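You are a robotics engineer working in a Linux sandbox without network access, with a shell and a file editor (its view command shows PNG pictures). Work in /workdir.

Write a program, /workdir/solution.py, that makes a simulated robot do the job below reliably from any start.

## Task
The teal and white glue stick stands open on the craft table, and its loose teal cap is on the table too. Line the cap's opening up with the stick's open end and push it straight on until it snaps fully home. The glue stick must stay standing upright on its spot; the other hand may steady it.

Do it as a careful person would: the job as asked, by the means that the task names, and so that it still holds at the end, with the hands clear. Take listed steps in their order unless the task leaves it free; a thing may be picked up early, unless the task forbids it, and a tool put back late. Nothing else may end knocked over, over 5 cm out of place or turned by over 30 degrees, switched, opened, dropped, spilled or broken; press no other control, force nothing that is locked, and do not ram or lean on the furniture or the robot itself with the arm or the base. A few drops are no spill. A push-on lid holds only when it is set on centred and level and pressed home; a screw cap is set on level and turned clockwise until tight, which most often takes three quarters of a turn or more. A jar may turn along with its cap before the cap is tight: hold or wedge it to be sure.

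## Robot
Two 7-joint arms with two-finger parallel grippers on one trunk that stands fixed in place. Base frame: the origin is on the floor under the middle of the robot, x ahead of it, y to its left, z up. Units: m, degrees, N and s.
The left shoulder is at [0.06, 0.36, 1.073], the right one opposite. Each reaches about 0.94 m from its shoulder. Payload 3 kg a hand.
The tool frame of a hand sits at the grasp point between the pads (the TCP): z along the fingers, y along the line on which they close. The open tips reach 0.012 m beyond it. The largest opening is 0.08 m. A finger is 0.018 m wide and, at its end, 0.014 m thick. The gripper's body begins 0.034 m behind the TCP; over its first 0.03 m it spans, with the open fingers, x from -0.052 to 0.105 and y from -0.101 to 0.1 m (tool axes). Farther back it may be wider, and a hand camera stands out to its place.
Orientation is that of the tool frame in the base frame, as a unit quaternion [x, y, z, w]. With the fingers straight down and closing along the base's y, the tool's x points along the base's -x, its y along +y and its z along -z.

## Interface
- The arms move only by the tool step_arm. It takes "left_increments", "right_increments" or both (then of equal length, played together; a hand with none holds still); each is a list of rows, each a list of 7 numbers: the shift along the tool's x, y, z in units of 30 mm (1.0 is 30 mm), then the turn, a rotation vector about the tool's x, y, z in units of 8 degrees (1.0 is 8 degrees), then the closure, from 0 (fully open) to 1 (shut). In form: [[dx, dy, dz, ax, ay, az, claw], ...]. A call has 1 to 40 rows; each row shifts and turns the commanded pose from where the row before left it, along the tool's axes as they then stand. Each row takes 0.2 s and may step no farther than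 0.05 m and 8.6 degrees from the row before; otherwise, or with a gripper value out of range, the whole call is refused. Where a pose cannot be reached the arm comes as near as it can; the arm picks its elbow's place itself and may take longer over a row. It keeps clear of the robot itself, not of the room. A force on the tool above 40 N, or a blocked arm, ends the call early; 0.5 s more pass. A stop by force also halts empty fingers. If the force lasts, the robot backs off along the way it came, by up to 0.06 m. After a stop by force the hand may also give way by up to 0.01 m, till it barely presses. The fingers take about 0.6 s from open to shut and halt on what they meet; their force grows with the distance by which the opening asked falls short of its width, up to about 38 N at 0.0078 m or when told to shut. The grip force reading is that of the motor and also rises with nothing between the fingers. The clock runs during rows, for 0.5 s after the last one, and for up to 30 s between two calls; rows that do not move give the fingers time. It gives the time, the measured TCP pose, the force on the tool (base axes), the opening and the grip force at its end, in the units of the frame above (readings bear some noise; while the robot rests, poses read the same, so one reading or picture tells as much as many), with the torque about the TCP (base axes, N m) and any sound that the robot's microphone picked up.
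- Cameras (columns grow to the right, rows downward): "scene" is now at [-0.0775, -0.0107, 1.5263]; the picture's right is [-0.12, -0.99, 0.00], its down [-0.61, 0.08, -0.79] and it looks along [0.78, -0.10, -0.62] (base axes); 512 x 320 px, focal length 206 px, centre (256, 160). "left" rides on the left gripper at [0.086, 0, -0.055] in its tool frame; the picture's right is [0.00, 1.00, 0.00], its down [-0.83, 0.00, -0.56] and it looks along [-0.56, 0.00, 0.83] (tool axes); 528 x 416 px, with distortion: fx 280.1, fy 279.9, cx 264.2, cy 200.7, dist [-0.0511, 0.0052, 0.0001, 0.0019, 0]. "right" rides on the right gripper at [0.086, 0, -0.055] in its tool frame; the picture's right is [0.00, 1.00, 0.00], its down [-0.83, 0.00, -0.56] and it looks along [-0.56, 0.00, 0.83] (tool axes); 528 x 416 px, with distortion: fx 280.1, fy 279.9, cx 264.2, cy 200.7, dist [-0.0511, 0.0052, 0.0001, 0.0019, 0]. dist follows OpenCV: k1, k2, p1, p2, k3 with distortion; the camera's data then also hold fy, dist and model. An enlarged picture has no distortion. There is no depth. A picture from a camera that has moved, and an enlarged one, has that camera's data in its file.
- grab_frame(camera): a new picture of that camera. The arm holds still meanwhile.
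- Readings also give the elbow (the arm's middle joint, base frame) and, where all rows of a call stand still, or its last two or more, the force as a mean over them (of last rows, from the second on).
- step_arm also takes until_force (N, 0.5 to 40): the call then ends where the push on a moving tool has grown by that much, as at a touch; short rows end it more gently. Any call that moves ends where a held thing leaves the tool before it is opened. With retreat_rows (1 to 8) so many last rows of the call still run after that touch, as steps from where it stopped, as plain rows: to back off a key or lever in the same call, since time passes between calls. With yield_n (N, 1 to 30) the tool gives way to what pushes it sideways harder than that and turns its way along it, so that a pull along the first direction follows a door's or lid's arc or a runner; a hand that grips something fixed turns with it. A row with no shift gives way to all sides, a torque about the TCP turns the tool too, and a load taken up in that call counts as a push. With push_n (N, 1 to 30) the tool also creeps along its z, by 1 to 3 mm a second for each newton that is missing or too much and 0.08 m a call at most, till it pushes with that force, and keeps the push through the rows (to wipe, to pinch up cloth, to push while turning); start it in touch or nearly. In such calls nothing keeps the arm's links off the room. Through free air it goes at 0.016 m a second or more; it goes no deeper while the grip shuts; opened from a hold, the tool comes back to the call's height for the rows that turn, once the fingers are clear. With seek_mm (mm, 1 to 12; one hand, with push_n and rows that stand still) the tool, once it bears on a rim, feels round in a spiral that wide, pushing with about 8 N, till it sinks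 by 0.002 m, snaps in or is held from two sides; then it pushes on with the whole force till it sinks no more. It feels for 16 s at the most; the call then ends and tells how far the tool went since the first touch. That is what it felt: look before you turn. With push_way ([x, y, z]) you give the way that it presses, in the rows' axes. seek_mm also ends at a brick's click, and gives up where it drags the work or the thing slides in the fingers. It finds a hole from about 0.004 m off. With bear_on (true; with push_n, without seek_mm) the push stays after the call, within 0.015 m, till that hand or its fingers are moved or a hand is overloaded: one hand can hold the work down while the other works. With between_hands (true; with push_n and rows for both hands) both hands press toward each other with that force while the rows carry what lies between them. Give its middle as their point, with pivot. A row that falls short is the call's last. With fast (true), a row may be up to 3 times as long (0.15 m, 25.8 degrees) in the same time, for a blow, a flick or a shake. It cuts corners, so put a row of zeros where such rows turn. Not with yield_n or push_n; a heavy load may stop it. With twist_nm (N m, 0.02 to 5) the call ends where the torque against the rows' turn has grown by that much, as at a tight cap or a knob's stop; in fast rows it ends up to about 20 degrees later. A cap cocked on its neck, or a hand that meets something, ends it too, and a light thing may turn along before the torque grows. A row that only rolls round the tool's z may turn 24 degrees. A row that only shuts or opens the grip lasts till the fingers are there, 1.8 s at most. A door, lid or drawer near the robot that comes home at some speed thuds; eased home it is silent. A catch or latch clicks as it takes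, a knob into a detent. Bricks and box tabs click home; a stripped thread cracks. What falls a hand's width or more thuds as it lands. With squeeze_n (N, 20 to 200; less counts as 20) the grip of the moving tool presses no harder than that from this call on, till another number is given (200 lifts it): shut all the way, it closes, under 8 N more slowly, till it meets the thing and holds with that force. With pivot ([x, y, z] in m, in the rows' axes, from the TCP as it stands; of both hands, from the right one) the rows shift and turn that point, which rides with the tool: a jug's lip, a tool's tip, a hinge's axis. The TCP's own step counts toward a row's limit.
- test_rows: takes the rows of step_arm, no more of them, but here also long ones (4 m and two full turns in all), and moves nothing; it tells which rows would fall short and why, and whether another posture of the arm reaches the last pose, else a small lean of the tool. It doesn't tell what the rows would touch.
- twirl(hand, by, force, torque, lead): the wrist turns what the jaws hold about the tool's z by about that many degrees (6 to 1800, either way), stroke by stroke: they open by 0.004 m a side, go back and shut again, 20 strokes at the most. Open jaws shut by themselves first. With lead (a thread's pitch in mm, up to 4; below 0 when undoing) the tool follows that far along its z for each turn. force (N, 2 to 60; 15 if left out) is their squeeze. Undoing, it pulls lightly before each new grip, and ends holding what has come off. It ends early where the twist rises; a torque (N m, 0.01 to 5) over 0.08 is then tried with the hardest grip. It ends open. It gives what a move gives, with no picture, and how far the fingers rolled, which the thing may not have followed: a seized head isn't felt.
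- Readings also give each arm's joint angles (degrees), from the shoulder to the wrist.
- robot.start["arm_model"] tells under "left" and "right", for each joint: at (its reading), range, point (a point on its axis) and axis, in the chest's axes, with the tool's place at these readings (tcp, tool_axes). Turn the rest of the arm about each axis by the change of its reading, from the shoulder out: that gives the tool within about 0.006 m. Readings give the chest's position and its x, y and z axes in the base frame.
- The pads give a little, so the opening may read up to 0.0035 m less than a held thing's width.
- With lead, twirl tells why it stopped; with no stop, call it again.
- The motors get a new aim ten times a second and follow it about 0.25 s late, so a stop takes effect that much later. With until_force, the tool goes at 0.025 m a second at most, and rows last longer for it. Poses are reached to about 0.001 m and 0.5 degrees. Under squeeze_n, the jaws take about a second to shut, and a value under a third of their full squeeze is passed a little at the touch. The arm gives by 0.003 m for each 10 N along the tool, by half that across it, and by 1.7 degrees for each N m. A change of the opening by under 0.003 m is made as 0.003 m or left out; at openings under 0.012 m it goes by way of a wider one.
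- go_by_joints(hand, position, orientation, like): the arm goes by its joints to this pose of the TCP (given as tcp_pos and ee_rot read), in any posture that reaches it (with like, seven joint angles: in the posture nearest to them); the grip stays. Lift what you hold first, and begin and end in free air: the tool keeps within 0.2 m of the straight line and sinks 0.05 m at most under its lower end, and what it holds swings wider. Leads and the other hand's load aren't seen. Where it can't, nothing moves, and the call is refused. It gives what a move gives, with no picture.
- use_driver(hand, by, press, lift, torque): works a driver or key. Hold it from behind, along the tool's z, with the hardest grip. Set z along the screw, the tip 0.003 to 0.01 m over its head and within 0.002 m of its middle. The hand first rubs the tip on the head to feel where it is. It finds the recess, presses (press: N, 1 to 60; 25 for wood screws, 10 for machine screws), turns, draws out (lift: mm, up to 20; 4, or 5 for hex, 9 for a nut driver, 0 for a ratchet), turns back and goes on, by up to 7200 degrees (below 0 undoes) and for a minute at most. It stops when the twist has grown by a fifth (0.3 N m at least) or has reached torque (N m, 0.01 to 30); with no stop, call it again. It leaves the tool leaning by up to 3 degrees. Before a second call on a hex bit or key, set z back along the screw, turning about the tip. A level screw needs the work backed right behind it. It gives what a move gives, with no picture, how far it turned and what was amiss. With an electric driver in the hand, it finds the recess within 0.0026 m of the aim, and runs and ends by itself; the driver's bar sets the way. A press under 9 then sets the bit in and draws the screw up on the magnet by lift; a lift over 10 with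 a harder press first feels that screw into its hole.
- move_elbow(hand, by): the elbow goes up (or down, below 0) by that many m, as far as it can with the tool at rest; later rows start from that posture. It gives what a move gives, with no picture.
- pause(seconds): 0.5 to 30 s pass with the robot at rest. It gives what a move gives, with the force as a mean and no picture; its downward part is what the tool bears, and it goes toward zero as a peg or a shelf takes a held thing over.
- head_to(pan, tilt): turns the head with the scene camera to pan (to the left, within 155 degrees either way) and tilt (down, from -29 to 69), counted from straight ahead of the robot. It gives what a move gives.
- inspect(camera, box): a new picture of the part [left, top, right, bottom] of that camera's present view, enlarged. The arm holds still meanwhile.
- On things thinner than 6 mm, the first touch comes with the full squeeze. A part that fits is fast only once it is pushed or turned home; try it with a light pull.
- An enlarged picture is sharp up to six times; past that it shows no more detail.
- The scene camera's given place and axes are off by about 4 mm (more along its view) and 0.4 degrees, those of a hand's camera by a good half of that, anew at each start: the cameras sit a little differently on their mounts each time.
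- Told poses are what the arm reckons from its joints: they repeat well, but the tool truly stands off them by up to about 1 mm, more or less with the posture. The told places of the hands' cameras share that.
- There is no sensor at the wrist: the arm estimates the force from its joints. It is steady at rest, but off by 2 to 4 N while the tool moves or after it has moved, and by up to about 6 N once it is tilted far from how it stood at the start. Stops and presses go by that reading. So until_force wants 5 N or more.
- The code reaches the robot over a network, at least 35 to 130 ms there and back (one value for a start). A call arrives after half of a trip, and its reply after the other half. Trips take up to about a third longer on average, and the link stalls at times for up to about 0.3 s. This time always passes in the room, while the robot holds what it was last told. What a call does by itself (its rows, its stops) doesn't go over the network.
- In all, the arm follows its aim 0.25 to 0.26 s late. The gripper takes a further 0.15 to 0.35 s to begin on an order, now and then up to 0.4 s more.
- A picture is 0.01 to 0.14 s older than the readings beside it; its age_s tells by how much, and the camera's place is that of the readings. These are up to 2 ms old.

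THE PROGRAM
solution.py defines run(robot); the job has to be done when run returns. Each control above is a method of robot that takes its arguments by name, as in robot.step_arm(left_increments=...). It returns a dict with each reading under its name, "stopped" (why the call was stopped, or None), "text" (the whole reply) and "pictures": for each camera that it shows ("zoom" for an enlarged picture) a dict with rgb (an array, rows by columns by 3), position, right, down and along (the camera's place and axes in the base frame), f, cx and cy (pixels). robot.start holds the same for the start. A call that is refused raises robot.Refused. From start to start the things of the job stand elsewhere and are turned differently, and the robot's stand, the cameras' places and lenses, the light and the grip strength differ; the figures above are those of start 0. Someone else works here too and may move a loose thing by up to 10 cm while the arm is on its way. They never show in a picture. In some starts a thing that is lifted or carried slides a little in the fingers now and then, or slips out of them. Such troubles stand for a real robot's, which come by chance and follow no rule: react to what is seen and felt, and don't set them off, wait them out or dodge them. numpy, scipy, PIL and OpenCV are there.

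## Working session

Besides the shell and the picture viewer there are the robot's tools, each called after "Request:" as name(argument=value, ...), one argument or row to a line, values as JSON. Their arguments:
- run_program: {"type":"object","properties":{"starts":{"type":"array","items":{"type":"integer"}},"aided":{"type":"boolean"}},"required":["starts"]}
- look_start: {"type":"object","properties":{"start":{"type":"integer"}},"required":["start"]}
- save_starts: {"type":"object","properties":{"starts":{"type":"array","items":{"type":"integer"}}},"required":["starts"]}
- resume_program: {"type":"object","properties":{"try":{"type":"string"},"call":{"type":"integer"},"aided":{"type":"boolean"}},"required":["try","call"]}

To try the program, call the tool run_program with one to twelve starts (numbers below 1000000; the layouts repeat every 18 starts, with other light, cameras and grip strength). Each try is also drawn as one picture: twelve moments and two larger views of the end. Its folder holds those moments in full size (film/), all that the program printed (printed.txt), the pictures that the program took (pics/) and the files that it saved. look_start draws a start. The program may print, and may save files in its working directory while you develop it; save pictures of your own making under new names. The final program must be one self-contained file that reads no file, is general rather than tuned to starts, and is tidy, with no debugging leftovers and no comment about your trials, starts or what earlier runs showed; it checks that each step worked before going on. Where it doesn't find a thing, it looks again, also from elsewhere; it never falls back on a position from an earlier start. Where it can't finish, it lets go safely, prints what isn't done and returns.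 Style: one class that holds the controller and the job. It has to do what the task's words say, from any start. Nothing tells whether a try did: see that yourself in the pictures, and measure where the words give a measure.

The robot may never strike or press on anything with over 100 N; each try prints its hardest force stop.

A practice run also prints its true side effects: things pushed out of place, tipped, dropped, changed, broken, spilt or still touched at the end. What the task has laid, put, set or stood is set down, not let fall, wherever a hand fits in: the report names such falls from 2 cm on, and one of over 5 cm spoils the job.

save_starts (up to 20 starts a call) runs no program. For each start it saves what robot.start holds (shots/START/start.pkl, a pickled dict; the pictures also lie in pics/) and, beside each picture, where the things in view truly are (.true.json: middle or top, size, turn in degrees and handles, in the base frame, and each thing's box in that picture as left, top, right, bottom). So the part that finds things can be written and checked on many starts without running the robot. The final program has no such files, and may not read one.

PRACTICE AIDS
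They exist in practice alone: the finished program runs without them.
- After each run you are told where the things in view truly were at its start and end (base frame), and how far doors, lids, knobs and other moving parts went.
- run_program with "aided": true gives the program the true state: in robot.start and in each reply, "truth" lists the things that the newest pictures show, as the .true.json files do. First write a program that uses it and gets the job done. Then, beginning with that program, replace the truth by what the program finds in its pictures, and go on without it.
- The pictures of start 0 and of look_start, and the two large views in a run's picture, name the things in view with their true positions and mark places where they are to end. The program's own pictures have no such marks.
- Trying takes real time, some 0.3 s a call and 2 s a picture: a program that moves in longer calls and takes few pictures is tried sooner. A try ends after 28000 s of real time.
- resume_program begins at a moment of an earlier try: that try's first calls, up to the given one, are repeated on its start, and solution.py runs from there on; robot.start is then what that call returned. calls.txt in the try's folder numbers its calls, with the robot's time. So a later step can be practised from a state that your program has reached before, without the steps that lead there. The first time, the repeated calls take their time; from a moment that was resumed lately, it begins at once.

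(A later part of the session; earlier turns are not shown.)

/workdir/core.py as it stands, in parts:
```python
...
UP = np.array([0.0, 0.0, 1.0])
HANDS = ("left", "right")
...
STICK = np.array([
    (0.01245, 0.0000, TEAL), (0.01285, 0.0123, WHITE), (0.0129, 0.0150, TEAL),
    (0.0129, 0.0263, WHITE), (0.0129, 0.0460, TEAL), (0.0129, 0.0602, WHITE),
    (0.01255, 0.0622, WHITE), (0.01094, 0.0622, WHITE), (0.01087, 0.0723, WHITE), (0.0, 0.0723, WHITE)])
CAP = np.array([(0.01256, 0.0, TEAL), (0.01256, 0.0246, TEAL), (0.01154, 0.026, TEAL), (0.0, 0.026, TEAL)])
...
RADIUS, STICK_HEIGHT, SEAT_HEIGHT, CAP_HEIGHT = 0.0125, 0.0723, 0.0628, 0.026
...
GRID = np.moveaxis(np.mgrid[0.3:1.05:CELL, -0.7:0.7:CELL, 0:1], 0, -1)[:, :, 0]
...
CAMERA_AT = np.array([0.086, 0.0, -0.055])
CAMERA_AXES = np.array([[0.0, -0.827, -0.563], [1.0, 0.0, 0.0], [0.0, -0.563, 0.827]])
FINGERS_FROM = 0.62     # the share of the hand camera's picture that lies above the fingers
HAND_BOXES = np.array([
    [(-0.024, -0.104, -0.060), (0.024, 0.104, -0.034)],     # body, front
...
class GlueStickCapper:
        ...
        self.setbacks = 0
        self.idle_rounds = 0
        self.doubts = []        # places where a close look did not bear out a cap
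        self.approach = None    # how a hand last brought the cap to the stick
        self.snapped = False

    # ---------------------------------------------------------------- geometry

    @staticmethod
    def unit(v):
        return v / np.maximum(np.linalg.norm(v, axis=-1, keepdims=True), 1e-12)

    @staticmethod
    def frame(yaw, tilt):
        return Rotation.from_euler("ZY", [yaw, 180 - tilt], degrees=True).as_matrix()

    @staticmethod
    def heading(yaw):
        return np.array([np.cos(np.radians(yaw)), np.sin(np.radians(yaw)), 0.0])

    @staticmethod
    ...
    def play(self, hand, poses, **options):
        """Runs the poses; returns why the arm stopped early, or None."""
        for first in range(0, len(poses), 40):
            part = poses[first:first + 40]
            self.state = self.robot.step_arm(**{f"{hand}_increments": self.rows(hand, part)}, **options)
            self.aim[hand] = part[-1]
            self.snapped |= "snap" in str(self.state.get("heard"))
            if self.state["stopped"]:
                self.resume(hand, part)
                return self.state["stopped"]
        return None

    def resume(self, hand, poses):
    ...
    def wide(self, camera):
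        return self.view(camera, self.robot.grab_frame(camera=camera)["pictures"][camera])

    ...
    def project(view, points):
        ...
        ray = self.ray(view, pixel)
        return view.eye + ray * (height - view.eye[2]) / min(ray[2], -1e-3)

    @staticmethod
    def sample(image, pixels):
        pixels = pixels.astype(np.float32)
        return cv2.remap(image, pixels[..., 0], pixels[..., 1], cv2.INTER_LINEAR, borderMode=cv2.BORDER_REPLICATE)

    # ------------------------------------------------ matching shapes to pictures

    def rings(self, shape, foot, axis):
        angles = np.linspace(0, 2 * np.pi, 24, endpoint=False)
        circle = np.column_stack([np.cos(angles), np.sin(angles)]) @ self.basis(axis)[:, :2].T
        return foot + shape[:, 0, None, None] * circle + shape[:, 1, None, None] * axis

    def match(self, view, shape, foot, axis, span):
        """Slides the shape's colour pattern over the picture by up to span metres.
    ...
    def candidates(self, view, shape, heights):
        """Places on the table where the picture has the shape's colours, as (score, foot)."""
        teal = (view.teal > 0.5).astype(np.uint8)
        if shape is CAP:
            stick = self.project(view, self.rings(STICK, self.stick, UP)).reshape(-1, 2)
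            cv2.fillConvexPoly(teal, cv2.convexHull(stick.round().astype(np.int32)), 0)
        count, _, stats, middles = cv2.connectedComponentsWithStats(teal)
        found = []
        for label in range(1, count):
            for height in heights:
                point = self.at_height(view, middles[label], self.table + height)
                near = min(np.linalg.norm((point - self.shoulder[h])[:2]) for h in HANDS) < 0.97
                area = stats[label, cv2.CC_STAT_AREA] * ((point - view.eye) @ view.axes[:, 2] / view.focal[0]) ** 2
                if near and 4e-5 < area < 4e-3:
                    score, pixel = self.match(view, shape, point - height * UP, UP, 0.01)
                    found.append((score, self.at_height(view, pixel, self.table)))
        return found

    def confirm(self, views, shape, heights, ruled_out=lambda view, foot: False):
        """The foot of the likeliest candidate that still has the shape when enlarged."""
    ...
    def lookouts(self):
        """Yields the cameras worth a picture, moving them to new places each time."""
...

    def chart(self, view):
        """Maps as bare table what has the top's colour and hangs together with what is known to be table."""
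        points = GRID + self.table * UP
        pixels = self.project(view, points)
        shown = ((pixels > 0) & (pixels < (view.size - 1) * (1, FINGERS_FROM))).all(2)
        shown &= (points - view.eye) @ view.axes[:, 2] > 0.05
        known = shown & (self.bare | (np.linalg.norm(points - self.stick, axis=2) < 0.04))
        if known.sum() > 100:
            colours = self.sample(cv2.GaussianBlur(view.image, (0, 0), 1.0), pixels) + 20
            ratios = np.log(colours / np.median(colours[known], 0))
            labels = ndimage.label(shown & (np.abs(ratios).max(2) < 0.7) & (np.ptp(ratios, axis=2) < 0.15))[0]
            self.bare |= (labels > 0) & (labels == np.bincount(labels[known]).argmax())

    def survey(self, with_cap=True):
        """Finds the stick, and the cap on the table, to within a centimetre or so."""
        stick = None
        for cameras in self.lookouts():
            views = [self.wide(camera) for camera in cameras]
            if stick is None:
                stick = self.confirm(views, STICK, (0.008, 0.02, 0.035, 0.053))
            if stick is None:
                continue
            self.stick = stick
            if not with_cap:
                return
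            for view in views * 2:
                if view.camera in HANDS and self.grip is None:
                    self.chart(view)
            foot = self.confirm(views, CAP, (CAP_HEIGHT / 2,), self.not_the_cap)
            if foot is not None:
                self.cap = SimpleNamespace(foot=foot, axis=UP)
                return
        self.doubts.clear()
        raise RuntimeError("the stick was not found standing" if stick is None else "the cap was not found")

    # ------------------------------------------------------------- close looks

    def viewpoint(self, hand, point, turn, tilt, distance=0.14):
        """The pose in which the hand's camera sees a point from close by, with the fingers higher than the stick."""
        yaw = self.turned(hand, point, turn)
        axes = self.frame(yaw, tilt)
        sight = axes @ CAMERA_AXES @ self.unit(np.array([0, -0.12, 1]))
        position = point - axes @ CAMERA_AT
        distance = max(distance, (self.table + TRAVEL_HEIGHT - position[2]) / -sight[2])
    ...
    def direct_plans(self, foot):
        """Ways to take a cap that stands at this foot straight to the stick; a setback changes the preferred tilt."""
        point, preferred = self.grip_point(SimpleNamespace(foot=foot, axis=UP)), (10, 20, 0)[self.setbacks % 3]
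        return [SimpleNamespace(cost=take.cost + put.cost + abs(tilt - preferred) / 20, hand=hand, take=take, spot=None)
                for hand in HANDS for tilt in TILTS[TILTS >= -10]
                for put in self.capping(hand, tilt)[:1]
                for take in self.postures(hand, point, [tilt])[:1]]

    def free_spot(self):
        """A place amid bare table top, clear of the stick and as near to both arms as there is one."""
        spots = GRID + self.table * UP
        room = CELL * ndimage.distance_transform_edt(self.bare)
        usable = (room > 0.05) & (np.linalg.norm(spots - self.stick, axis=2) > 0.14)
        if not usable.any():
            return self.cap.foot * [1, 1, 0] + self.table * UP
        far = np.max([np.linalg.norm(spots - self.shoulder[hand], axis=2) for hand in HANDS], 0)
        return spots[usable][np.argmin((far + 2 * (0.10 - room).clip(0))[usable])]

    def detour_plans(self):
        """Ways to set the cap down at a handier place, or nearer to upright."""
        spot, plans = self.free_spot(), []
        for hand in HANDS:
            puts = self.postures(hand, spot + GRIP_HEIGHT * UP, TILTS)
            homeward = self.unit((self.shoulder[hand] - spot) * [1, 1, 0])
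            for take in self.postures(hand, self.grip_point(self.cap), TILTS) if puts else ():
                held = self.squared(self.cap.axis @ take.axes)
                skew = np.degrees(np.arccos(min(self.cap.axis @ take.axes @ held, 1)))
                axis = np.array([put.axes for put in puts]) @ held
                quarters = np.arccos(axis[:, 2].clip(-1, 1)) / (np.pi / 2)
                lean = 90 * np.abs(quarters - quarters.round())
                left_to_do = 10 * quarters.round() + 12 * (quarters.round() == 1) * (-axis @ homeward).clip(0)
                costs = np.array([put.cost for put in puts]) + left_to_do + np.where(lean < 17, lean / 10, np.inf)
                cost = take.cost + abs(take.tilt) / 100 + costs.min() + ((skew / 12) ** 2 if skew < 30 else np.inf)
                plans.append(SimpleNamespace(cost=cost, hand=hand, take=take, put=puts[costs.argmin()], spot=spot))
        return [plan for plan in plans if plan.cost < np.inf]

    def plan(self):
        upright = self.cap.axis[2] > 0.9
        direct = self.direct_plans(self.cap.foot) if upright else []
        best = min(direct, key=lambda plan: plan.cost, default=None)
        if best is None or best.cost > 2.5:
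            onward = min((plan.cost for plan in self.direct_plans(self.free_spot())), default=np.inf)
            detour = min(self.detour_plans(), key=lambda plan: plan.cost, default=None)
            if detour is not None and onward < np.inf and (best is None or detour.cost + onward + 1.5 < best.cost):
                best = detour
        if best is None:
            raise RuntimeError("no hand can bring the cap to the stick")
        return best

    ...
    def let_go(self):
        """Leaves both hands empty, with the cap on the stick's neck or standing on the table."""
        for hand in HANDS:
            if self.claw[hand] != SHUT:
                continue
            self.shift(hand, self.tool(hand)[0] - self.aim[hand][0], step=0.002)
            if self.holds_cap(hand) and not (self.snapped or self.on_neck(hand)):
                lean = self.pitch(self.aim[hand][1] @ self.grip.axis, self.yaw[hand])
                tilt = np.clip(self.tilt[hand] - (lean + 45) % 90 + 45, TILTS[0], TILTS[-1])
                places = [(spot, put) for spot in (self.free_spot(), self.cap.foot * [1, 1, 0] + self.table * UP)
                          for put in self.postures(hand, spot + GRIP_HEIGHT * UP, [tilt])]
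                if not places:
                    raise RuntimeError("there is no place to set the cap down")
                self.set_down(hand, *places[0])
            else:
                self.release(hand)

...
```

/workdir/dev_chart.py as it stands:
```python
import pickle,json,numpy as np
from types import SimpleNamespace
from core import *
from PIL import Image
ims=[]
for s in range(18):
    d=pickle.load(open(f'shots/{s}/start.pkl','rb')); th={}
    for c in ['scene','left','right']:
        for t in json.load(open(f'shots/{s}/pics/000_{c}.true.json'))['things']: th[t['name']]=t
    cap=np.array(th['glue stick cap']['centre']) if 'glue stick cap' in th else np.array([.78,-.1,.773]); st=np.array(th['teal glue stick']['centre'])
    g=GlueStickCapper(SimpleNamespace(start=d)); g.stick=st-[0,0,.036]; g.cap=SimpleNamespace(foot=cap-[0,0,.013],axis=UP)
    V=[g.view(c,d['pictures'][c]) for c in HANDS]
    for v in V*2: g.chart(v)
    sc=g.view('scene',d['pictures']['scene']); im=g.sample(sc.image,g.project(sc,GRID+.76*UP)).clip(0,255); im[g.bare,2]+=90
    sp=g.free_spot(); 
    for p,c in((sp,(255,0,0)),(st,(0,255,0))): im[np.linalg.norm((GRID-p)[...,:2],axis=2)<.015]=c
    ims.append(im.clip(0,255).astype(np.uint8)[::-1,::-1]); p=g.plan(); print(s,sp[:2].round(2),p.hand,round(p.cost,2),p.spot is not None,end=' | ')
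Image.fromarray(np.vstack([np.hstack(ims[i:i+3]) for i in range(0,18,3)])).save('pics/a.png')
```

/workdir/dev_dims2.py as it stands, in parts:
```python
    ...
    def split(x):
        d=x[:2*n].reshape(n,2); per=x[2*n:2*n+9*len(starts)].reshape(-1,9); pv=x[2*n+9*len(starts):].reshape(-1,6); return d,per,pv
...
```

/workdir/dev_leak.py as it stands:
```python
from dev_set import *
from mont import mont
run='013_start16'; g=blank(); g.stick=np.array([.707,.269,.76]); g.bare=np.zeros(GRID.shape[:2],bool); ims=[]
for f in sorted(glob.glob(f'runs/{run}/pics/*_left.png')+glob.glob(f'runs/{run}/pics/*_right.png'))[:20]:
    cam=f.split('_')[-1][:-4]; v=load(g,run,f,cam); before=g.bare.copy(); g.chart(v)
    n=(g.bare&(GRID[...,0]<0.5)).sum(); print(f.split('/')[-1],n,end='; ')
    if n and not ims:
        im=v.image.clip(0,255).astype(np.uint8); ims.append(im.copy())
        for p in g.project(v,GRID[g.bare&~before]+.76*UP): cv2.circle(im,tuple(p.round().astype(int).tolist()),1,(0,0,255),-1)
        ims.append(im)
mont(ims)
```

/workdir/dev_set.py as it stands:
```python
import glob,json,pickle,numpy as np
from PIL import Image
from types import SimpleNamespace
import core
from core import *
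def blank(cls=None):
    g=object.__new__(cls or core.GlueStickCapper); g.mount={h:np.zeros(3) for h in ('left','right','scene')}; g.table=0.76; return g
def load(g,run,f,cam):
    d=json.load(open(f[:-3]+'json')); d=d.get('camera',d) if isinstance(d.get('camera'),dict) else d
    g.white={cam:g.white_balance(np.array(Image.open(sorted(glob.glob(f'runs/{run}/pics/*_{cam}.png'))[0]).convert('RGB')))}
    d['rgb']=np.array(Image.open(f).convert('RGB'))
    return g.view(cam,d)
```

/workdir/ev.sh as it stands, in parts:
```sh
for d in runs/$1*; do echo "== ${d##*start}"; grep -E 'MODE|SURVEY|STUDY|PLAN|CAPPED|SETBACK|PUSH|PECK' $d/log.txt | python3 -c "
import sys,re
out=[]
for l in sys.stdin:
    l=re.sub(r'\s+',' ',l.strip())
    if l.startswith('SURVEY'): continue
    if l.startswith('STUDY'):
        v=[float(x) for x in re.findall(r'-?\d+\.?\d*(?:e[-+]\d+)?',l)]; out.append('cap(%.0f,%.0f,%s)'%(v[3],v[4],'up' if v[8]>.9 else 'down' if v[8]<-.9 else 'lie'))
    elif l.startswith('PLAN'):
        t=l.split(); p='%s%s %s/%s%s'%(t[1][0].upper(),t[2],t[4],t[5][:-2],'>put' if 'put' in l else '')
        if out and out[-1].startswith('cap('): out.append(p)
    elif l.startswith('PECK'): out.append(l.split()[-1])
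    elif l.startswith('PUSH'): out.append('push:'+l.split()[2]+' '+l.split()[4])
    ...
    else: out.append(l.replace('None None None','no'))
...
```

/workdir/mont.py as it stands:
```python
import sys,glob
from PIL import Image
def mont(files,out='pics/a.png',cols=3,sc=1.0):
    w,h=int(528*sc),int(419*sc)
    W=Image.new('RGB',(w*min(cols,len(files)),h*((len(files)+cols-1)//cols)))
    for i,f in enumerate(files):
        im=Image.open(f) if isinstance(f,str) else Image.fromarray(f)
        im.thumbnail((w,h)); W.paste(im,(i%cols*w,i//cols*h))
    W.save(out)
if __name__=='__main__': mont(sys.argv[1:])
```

Request:
run_program(
  starts=[16,11,14,52346,4,10,13,15],
)

```text
start 16: the program ran to its end; ended at 97 s after 76 calls; force stops 0; side effects: none; picture: runs/014_start16/film.png
truly, at the start (base frame, m): teal glue stick middle [0.707, 0.269, 0.796], turned -83.0 degrees; teal glue stick knob middle [0.707, 0.269, 0.767], turned to -0.0 degrees (shut 0.0, open 540.0); glue stick cap middle [0.73, -0.05, 0.773], turned -90.0 degrees; lamp head middle [0.884, 0.407, 1.208], turned to 0.0 degrees (shut 0.0, open 45.0); green paper offcut middle [0.835, 0.325, 0.761], its own corners [[0.815, 0.354, 0.761], [0.845, 0.291, 0.762], [0.856, 0.296, 0.762], [0.826, 0.359, 0.761]], 100% lying open
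truly, at the end (base frame, m): teal glue stick middle [0.706, 0.269, 0.796], turned -83.0 degrees; glue stick cap middle [0.706, 0.269, 0.836], turned -68.0 degrees; teal glue stick knob middle [0.706, 0.269, 0.767], turned to -0.0 degrees (shut 0.0, open 540.0); lamp head middle [0.884, 0.407, 1.208], turned to 0.0 degrees (shut 0.0, open 45.0)
truly, parts that move: teal glue stick knob turns from 0 (shut) to 540 (open) degrees: -0 at the start, -0 to -0 on the way, -0 at the end; lamp head turns from 0 (shut) to 45 (open) degrees: 0 at the start, 0 to 0 on the way, 0 at the end; middle table drawer slides from 0 (shut) to 320 (open) mm: 0 at the start, 0 to 0 on the way, 0 at the end; right table drawer slides from 0 (shut) to 320 (open) mm: 0 at the start, 0 to 0 on the way, 0 at the end; left table drawer slides from 0 (shut) to 320 (open) mm: -0 at the start, -0 to -0 on the way, -0 at the end
Setback: the left hand was stopped on its way: stopped in row 14 (left hand): the held thing left the tool; the commanded pose is now the measured one
The cap is snapped home and the stick stands.

start 11: the program ran to its end; ended at 47 s after 38 calls; force stops 0; side effects: none; picture: runs/014_start11/film.png
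truly, at the start (base frame, m): teal glue stick middle [0.646, -0.046, 0.796], turned 165.0 degrees; lamp head middle [0.884, 0.357, 1.208], turned to 0.0 degrees (shut 0.0, open 45.0); glue stick cap middle [0.73, -0.1, 0.773], turned -90.0 degrees; green paper offcut middle [0.835, 0.275, 0.761], its own corners [[0.815, 0.304, 0.761], [0.845, 0.241, 0.762], [0.855, 0.246, 0.762], [0.826, 0.309, 0.761]], 100% lying open; teal glue stick knob middle [0.646, -0.046, 0.767], turned to -0.0 degrees (shut 0.0, open 540.0); pink paper offcut middle [0.885, 0.285, 0.761], its own corners [[0.891, 0.313, 0.761], [0.863, 0.266, 0.761], [0.88, 0.256, 0.761], [0.907, 0.304, 0.761]], 100% lying open; purple paper offcut middle [0.945, 0.262, 0.761], its own corners [[0.921, 0.261, 0.761], [0.963, 0.246, 0.762], [0.969, 0.263, 0.762], [0.927, 0.278, 0.761]], 100% lying open; right table drawer middle [0.72, -0.49, 0.66], slid to 0.0 (shut 0.0, open 0.32); pink woven strip middle [0.875, 0.415, 0.76], its own corners [[0.854, 0.495, 0.76], [0.871, 0.333, 0.76], [0.896, 0.336, 0.76], [0.879, 0.497, 0.76]], 100% lying open
truly, at the end (base frame, m): teal glue stick middle [0.646, -0.046, 0.796], turned 165.0 degrees; glue stick cap middle [0.646, -0.046, 0.836], turned -73.0 degrees; lamp head middle [0.884, 0.357, 1.208], turned to 0.0 degrees (shut 0.0, open 45.0)
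truly, parts that move: lamp head turns from 0 (shut) to 45 (open) degrees: 0 at the start, 0 to 0 on the way, 0 at the end; teal glue stick knob turns from 0 (shut) to 540 (open) degrees: -0 at the start, -0 to -0 on the way, -0 at the end; right table drawer slides from 0 (shut) to 320 (open) mm: 0 at the start, 0 to 0 on the way, 0 at the end; middle table drawer slides from 0 (shut) to 320 (open) mm: 0 at the start, 0 to 0 on the way, 0 at the end
The cap is snapped home and the stick stands.

start 14: the program ran to its end; ended at 57 s after 43 calls; force stops 0; side effects: none; picture: runs/014_start14/film.png
truly, at the start (base frame, m): teal glue stick middle [0.62, 0.156, 0.796], turned 73.0 degrees; teal glue stick knob middle [0.62, 0.156, 0.767], turned to -0.0 degrees (shut 0.0, open 540.0); glue stick cap middle [0.78, -0.15, 0.773], turned -90.0 degrees; lamp head middle [0.934, 0.307, 1.208], turned to 0.0 degrees (shut 0.0, open 45.0)
truly, at the end (base frame, m): teal glue stick middle [0.619, 0.156, 0.796], turned 73.0 degrees; glue stick cap middle [0.619, 0.156, 0.836], turned -77.0 degrees; teal glue stick knob middle [0.619, 0.156, 0.767], turned to -0.0 degrees (shut 0.0, open 540.0)
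truly, parts that move: teal glue stick knob turns from 0 (shut) to 540 (open) degrees: -0 at the start, -0 to -0 on the way, -0 at the end; lamp head turns from 0 (shut) to 45 (open) degrees: 0 at the start, 0 to 0 on the way, 0 at the end; middle table drawer slides from 0 (shut) to 320 (open) mm: 0 at the start, 0 to 0 on the way, 0 at the end; right table drawer slides from 0 (shut) to 320 (open) mm: 0 at the start, 0 to 0 on the way, 0 at the end; left table drawer slides from 0 (shut) to 320 (open) mm: -0 at the start, -0 to -0 on the way, -0 at the end
The cap is snapped home and the stick stands.

start 52346: the program ran to its end; ended at 67 s after 52 calls; force stops 0; side effects: none; picture: runs/014_start52346/film.png
truly, at the start (base frame, m): teal glue stick middle [0.633, 0.131, 0.796], turned -20.0 degrees; teal glue stick knob middle [0.633, 0.131, 0.767], turned to -0.0 degrees (shut 0.0, open 540.0); glue stick cap middle [0.78, -0.1, 0.773], turned -90.0 degrees
truly, at the end (base frame, m): teal glue stick middle [0.633, 0.131, 0.796], turned -20.0 degrees; glue stick cap middle [0.633, 0.131, 0.836], turned -70.0 degrees; teal glue stick knob middle [0.633, 0.131, 0.767], turned to -0.0 degrees (shut 0.0, open 540.0)
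truly, parts that move: teal glue stick knob turns from 0 (shut) to 540 (open) degrees: -0 at the start, -0 to -0 on the way, -0 at the end; middle table drawer slides from 0 (shut) to 320 (open) mm: 0 at the start, 0 to 0 on the way, 0 at the end; right table drawer slides from 0 (shut) to 320 (open) mm: 0 at the start, 0 to 0 on the way, 0 at the end; left table drawer slides from 0 (shut) to 320 (open) mm: -0 at the start, -0 to -0 on the way, -0 at the end
The cap is snapped home and the stick stands.

start 4: the program ran to its end; ended at 96 s after 70 calls; force stops 0; side effects: none; picture: runs/014_start4/film.png
truly, at the start (base frame, m): teal glue stick middle [0.812, 0.077, 0.796], turned -108.0 degrees; glue stick cap middle [0.78, -0.15, 0.773], turned -90.0 degrees; teal glue stick knob middle [0.812, 0.077, 0.767], turned to -0.0 degrees (shut 0.0, open 540.0); lamp head middle [0.934, 0.307, 1.208], turned to 0.0 degrees (shut 0.0, open 45.0); green paper offcut middle [0.885, 0.225, 0.761], its own corners [[0.865, 0.254, 0.761], [0.895, 0.191, 0.762], [0.906, 0.196, 0.762], [0.876, 0.259, 0.761]], 100% lying open
truly, at the end (base frame, m): teal glue stick middle [0.812, 0.077, 0.796], turned -108.0 degrees
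truly, parts that move: teal glue stick knob turns from 0 (shut) to 540 (open) degrees: -0 at the start, -0 to -0 on the way, -0 at the end; lamp head turns from 0 (shut) to 45 (open) degrees: 0 at the start, 0 to 0 on the way, 0 at the end; middle table drawer slides from 0 (shut) to 320 (open) mm: 0 at the start, 0 to 0 on the way, 0 at the end; right table drawer slides from 0 (shut) to 320 (open) mm: 0 at the start, 0 to 0 on the way, 0 at the end; pencil button slides from 0 (shut) to 2 (open) mm: -0 at the start, -0 to -0 on the way, -0 at the end
Setback: the right hand was stopped on its way: stopped in row 7 (right hand): the held thing left the tool; the commanded pose is now the measured one
The cap is snapped home and the stick stands.

start 10: the program ran to its end; ended at 98 s after 68 calls; force stops 0; side effects: none; picture: runs/014_start10/film.png
truly, at the start (base frame, m): teal glue stick middle [0.813, 0.104, 0.796], turned -175.0 degrees; glue stick cap middle [0.78, -0.15, 0.773], turned -90.0 degrees; lamp head middle [0.934, 0.307, 1.208], turned to 0.0 degrees (shut 0.0, open 45.0)
truly, at the end (base frame, m): teal glue stick middle [0.812, 0.104, 0.796], turned -175.0 degrees
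truly, parts that move: lamp head turns from 0 (shut) to 45 (open) degrees: 0 at the start, 0 to 0 on the way, 0 at the end; middle table drawer slides from 0 (shut) to 320 (open) mm: 0 at the start, 0 to 0 on the way, 0 at the end; teal glue stick knob turns from 0 (shut) to 540 (open) degrees: -0 at the start, -0 to -0 on the way, -0 at the end; right table drawer slides from 0 (shut) to 320 (open) mm: 0 at the start, 0 to 0 on the way, 0 at the end; left table drawer slides from 0 (shut) to 320 (open) mm: -0 at the start, -0 to -0 on the way, -0 at the end
The cap is snapped home and the stick stands.

start 13: the program ran to its end; ended at 55 s after 40 calls; force stops 0; side effects: none; picture: runs/014_start13/film.png
truly, at the start (base frame, m): teal glue stick middle [0.841, 0.292, 0.796], turned 61.0 degrees; glue stick cap middle [0.78, -0.1, 0.773], turned -90.0 degrees; lamp head middle [0.934, 0.357, 1.208], turned to 0.0 degrees (shut 0.0, open 45.0)
truly, at the end (base frame, m): teal glue stick middle [0.841, 0.292, 0.796], turned 61.0 degrees; glue stick cap middle [0.841, 0.292, 0.836], turned -63.0 degrees
truly, parts that move: lamp head turns from 0 (shut) to 45 (open) degrees: 0 at the start, 0 to 0 on the way, 0 at the end; middle table drawer slides from 0 (shut) to 320 (open) mm: 0 at the start, 0 to 0 on the way, 0 at the end; teal glue stick knob turns from 0 (shut) to 540 (open) degrees: -0 at the start, -0 to -0 on the way, -0 at the end; right table drawer slides from 0 (shut) to 320 (open) mm: 0 at the start, 0 to 0 on the way, 0 at the end; left table drawer slides from 0 (shut) to 320 (open) mm: -0 at the start, -0 to -0 on the way, -0 at the end
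The cap is snapped home and the stick stands.

start 15: the program ran to its end; ended at 51 s after 40 calls; force stops 0; side effects: none; picture: runs/014_start15/film.png
truly, at the start (base frame, m): teal glue stick middle [0.848, -0.102, 0.796], turned -104.0 degrees; glue stick cap middle [0.78, -0.05, 0.773], turned -90.0 degrees
truly, at the end (base frame, m): teal glue stick middle [0.848, -0.102, 0.796], turned -104.0 degrees
truly, parts that move: teal glue stick knob turns from 0 (shut) to 540 (open) degrees: -0 at the start, -0 to -0 on the way, -0 at the end; middle table drawer slides from 0 (shut) to 320 (open) mm: 0 at the start, 0 to 0 on the way, 0 at the end; right table drawer slides from 0 (shut) to 320 (open) mm: 0 at the start, 0 to 0 on the way, 0 at the end; orange clamp grip turns from 0 (shut) to 32 (open) degrees: -0 at the start, -0 to -0 on the way, -0 at the end; pencil button slides from 0 (shut) to 2 (open) mm: -0 at the start, -0 to -0 on the way, -0 at the end
The cap is snapped home and the stick stands.
```

```bash
cd /workdir && bash ev.sh 014
```

```text
== 10
cap(781,-150,up) | R0.01 16/0>put | cap(694,1,up) | L0.0 -30/10 | IN | push:True 9.85 | CAPPED [-0.9, 0.4, 63.1] [0.0, 0.0] 0.91
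== 11
cap(730,-100,up) | R0.17 11/10 | IN | push:True 9.51 | CAPPED [-1.0, -0.5, 62.9] [-0.0, -0.0] 0.96
== 13
cap(780,-101,up) | L1.09 -33/30 | IN | push:True 9.31 | CAPPED [-1.0, 0.0, 63.0] [0.0, -0.0] 0.8
== 14
cap(780,-150,up) | R0.0 16/10 | IN | push:True 9.56 | CAPPED [-0.9, -0.7, 63.0] [-0.0, 0.0] 0.91
== 15
cap(780,-49,up) | R0.42 13/15 | IN | push:True 9.31 | CAPPED [-0.0, -0.2, 62.8] [0.0, 0.0] 0.93
== 16
cap(730,-50,up) | L0.0 -31/10 | !SLIP | CAPPED no | cap(718,102,up) | L0.0 -21/20 | IN | push:True 9.59 | CAPPED [-0.8, 0.5, 63.0] [0.0, 0.0] 0.96
== 4
cap(780,-150,up) | R1.21 16/30 | !SLIP | CAPPED no | cap(783,-123,up) | R0.7 18/30 | IN | push:True 9.94 | CAPPED [-1.2, -0.8, 63.0] [-0.0, -0.0] 0.93
== 52346
cap(780,-101,up) | R0.0 20/10 | MISS | IN | push:True 9.56 | CAPPED [-0.5, -0.6, 62.9] [0.0, -0.0] 0.8
```

```bash
cd /workdir && python3 - <<'E'
s=open('core.py').read()
def rep(a,b):
    global s
    assert s.count(a)==1,(s.count(a),a)
    s=s.replace(a,b)
def cut(a,b,new):
    global s
    i=s.index(a); j=s.index(b,i); s=s[:i]+new+s[j:]
rep('''FINGERS_FROM = 0.62     # the share of the hand camera's picture that lies above the fingers
''','''FINGER_SWEEP = np.array([(x, y, z) for x in (-0.012, 0.012) for y in (0.018, 0.068) for z in (-0.05, 0.014)])
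''')
cut("    def chart(self","    # ------------------------------------------------------------- close looks",'''    def chart(self, view):
        """Maps as bare table what has the top's colour and hangs together with what is known to be table."""
        points, unhidden = GRID + self.table * UP, np.ones(view.image.shape[:2], np.uint8)
        for side in (-1, 1):
            finger = (FINGER_SWEEP * (1, side, 1) - CAMERA_AT) @ CAMERA_AXES @ view.axes.T
            self.blot_out(unhidden, self.project(view, view.eye + finger))
        pixels = self.project(view, points)
        shown = ((pixels > 0) & (pixels < view.size - 1)).all(2) & (self.sample(unhidden, pixels) > 0)
        beside = np.min([np.linalg.norm(points - foot, axis=2) for foot in (self.stick, self.cap.foot)], 0) < 0.04
        known = shown & (self.bare | beside)
        if known.sum() > 100:
            colours = self.sample(cv2.GaussianBlur(view.image, (0, 0), 1.0), pixels) + 20
            ratios = np.log(colours / np.median(colours[known], 0))
            labels = ndimage.label(shown & (np.abs(ratios).max(2) < 0.7) & (np.ptp(ratios, axis=2) < 0.15))[0]
            self.bare |= (labels > 0) & (labels == np.bincount(labels[known]).argmax())

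    def survey(self, with_cap=True):
        """Finds the stick, and the cap on the table, to within a centimetre or so.
        Until the cap has been handled it also maps the table, looking on till it knows a free place."""
        stick, cap, hand_views = None, None, []
        for cameras in self.lookouts():
            views = [self.wide(camera) for camera in cameras]
            hand_views += [view for view in views if view.camera in HANDS]
            if stick is None:
                stick = self.confirm(views, STICK, (0.008, 0.02, 0.035, 0.053))
            if stick is None:
                continue
            self.stick = stick
            if not with_cap:
                return
            if cap is None:
                cap = self.confirm(views, CAP, (CAP_HEIGHT / 2,), self.not_the_cap)
            if cap is None:
                continue
            self.cap = SimpleNamespace(foot=cap, axis=UP)
            if self.grip is not None:
                return
            for view in 2 * hand_views:
                self.chart(view)
            if self.free_spot() is not None:
                return
        if cap is None:
            self.doubts.clear()
            raise RuntimeError("the stick was not found standing" if stick is None else "the cap was not found")

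''')
rep('''            stick = self.project(view, self.rings(STICK, self.stick, UP)).reshape(-1, 2)
            cv2.fillConvexPoly(teal, cv2.convexHull(stick.round().astype(np.int32)), 0)
''','''            self.blot_out(teal, self.project(view, self.rings(STICK, self.stick, UP)))
''')
rep('''    # ------------------------------------------------ matching shapes''','''    @staticmethod
    def blot_out(mask, pixels):
        cv2.fillConvexPoly(mask, cv2.convexHull(pixels.reshape(-1, 2).clip(-5000, 5000).astype(np.int32)), 0)

    # ------------------------------------------------ matching shapes''')
rep('''        """A place amid bare table top, clear of the stick and as near to both arms as there is one."""
''','''        """A place amid bare table top, clear of the stick and as near to both arms as there is one; or None."""
''')
rep('''            return self.cap.foot * [1, 1, 0] + self.table * UP
        far''','''            return None
        far''')
rep('''    def detour_plans(self):
        """Ways to set the cap down at a handier place, or nearer to upright."""
        spot, plans = self.free_spot(), []
''','''    def resting_places(self):
        """Where the cap may be set down, the best first."""
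        return [spot for spot in (self.free_spot(), self.cap.foot * [1, 1, 0] + self.table * UP) if spot is not None]

    def detour_plans(self, spot):
        """Ways to set the cap down at a handier place, or nearer to upright."""
        plans = []
''')
rep('''            onward = min((plan.cost for plan in self.direct_plans(self.free_spot())), default=np.inf)
            detour = min(self.detour_plans(),''','''            spot = self.resting_places()[0]
            onward = min((plan.cost for plan in self.direct_plans(spot)), default=np.inf)
            detour = min(self.detour_plans(spot),''')
rep('''for spot in (self.free_spot(), self.cap.foot * [1, 1, 0] + self.table * UP)
                          for put''','''for spot in self.resting_places()
                          for put''')
open('core.py','w').write(s)
E
awk 'length>120{print FILENAME": "FNR": "length}' core.py; ls shots | wc -l; python3 dev_chart.py; echo; sed -i 's/g.bare=/g.cap=SimpleNamespace(foot=np.array([.73,-.05,.76])); g.bare=/' dev_leak.py; python3 dev_leak.py 2>&1 | head -1 | cut -c150-400
```

```text
18
0 [0.69 0.02] right 0.11 False | 1 [0.69 0.07] right 2.04 False | 2 [0.7 0. ] right 0.0 False | 3 [ 0.69 -0.  ] left 1.06 False | 4 [0.69 0.  ] right 1.2 False | 5 [0.69 0.08] right 2.19 False | 6 [0.7 0. ] left 1.06 False | 7 [0.69 0.  ] left 1.06 False | 8 [0.69 0.  ] right 0.0 True | 9 [0.69 0.  ] right 0.98 False | 10 [0.7 0. ] right 0.0 True | 11 [0.64 0.1 ] right 0.16 False | 12 [0.74 0.06] right 0.79 False | 13 [0.69 0.  ] left 1.05 False | 14 [0.69 0.  ] right 0.0 False | 15 [0.68 0.  ] right 0.41 False | 16 [0.64 0.01] left 0.0 False | 17 [0.64 0.  ] left 0.0 False | 
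02_right.png 0; 108_left.png 0; 131_left.png 1056; 132_right.png 1056; 156_left.png 1089; 157_right.png 1089; 180_left.png 1089; 181_right.png 1089; 205_left.png 1089; 206_right.png 1089; 209_left.png 1089; 
```

View /workdir/pics/a.png

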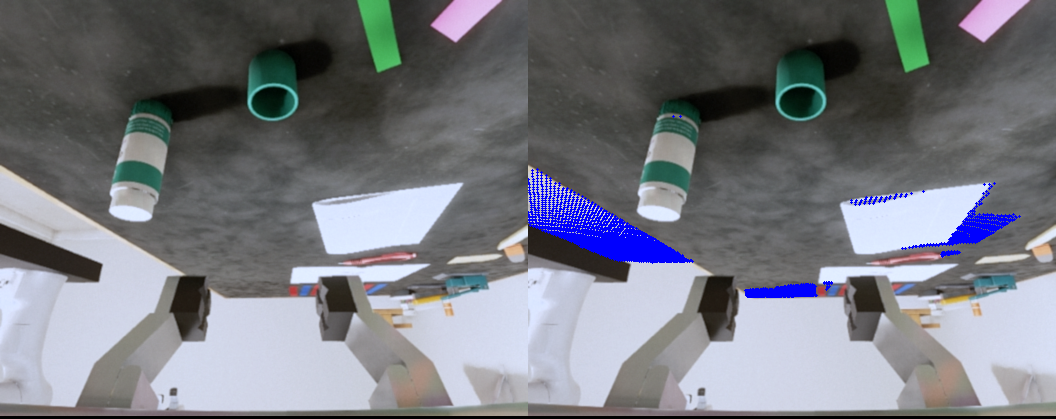

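```bash
cd /workdir && python3 - <<'E'
s=open('core.py').read()
def rep(a,b):
    global s
    assert s.count(a)==1,(s.count(a),a)
    s=s.replace(a,b)
rep('''        shown = ((pixels > 0) & (pixels < view.size - 1)).all(2) & (self.sample(unhidden, pixels) > 0)
''','''        steep = self.unit(view.eye - points)[..., 2] > 0.5
        shown = steep & ((pixels > 0) & (pixels < view.size - 1)).all(2) & (self.sample(unhidden, pixels) > 0)
''')
rep('''            labels = ndimage.label(shown & (np.abs(ratios).max(2) < 0.7) & (np.ptp(ratios, axis=2) < 0.15))[0]
''','''            alike = (ratios.min(2) > -0.8) & (ratios.max(2) < 0.5) & (np.ptp(ratios, axis=2) < 0.15)
            labels = ndimage.label(shown & alike)[0]
''')
open('core.py','w').write(s)
E
python3 dev_chart.py; echo
cat > dev_leak2.py <<'E'
from dev_set import *
import re
for d in sorted(glob.glob('runs/01[1-4]_*')):
    run=d[5:]; v=[float(x) for x in re.findall(r'-?\d+\.?\d*',[l for l in open(d+'/log.txt') if l.startswith('SURVEY')][0])]
    g=blank(); g.stick=np.array(v[:3])/1000; g.cap=SimpleNamespace(foot=np.array(v[3:6])/1000); g.bare=np.zeros(GRID.shape[:2],bool)
    g.shoulder={'left':np.array([.06,.36,1.073]),'right':np.array([.06,-.36,1.073])}
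    fs=sorted(glob.glob(d+'/pics/*_left.png')+glob.glob(d+'/pics/*_right.png'))[:24]; out=[]
    for part in (2*fs[:2],fs[2:]):
        for f in part: g.chart(load(g,run,f,f.split('_')[-1][:-4]))
        sp=g.free_spot(); out.append('%.2f/%s'%(GRID[g.bare][:,0].min() if g.bare.any() else -1,'None' if sp is None else '%.2f'%sp[0]))
    print(run[9:],*out,end=' | ')
E
python3 dev_leak2.py
```

```text
0 [0.69 0.02] right 0.11 False | 1 [0.69 0.07] right 2.04 False | 2 [0.7 0. ] right 0.0 False | 3 [ 0.69 -0.  ] left 1.06 False | 4 [0.69 0.  ] right 1.2 False | 5 [0.69 0.08] right 2.19 False | 6 [0.7 0. ] left 1.06 False | 7 [0.69 0.  ] left 1.06 False | 8 [0.69 0.  ] right 0.0 True | 9 [0.69 0.  ] right 0.98 False | 10 [0.69 0.  ] right 0.0 True | 11 [0.64 0.1 ] right 0.16 False | 12 [0.74 0.06] right 0.79 False | 13 [0.69 0.  ] left 1.05 False | 14 [0.69 0.  ] right 0.0 False | 15 [0.68 0.  ] right 0.41 False | 16 [0.64 0.01] left 0.0 False | 17 [0.64 0.  ] left 0.0 False | 
123457 0.59/0.69 0.59/0.69 | 234569 0.54/0.64 0.54/0.64 | 345679 0.59/0.69 0.59/0.69 | 40111 0.59/0.69 0.59/0.69 | 456791 0.59/0.70 0.59/0.70 | 52346 0.59/0.69 0.59/0.69 | 567893 0.54/0.64 0.54/0.64 | 678911 0.59/0.69 0.59/0.69 | 77780 0.59/0.70 0.59/0.70 | 789122 0.59/0.69 0.59/0.69 | 891235 0.59/0.69 0.59/0.69 | 912348 0.59/0.70 0.59/0.70 | 0 0.59/0.69 0.59/0.69 | 1 0.59/0.69 0.59/0.69 | 11 0.54/0.64 0.54/0.64 | 12 0.65/0.73 0.65/0.73 | 14 0.59/0.69 0.59/0.69 | 16 0.54/0.64 0.54/0.64 | 2 0.60/0.70 0.60/0.70 | 5 0.59/0.69 0.59/0.69 | 7 0.59/0.69 0.59/0.69 | 9 0.59/0.69 0.59/0.69 | 1 0.59/0.69 0.59/0.69 | 11 0.54/0.64 0.54/0.64 | 14 0.59/0.69 0.59/0.69 | 16 0.54/0.64 0.54/0.64 | 3 0.59/0.69 0.59/0.69 | 5 0.59/0.69 0.59/0.69 | 7 0.59/0.69 0.59/0.69 | 9 0.59/0.69 0.59/0.69 | 10 0.59/0.69 0.59/0.69 | 11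 0.54/0.64 0.54/0.64 | 13 0.59/0.69 0.59/0.69 | 14 0.59/0.69 0.59/0.69 | 15 0.59/0.69 0.59/0.69 | 16 0.54/0.64 0.54/0.65 | 4 0.59/0.69 0.59/0.69 | 52346 0.59/0.69 0.59/0.69 | 
```

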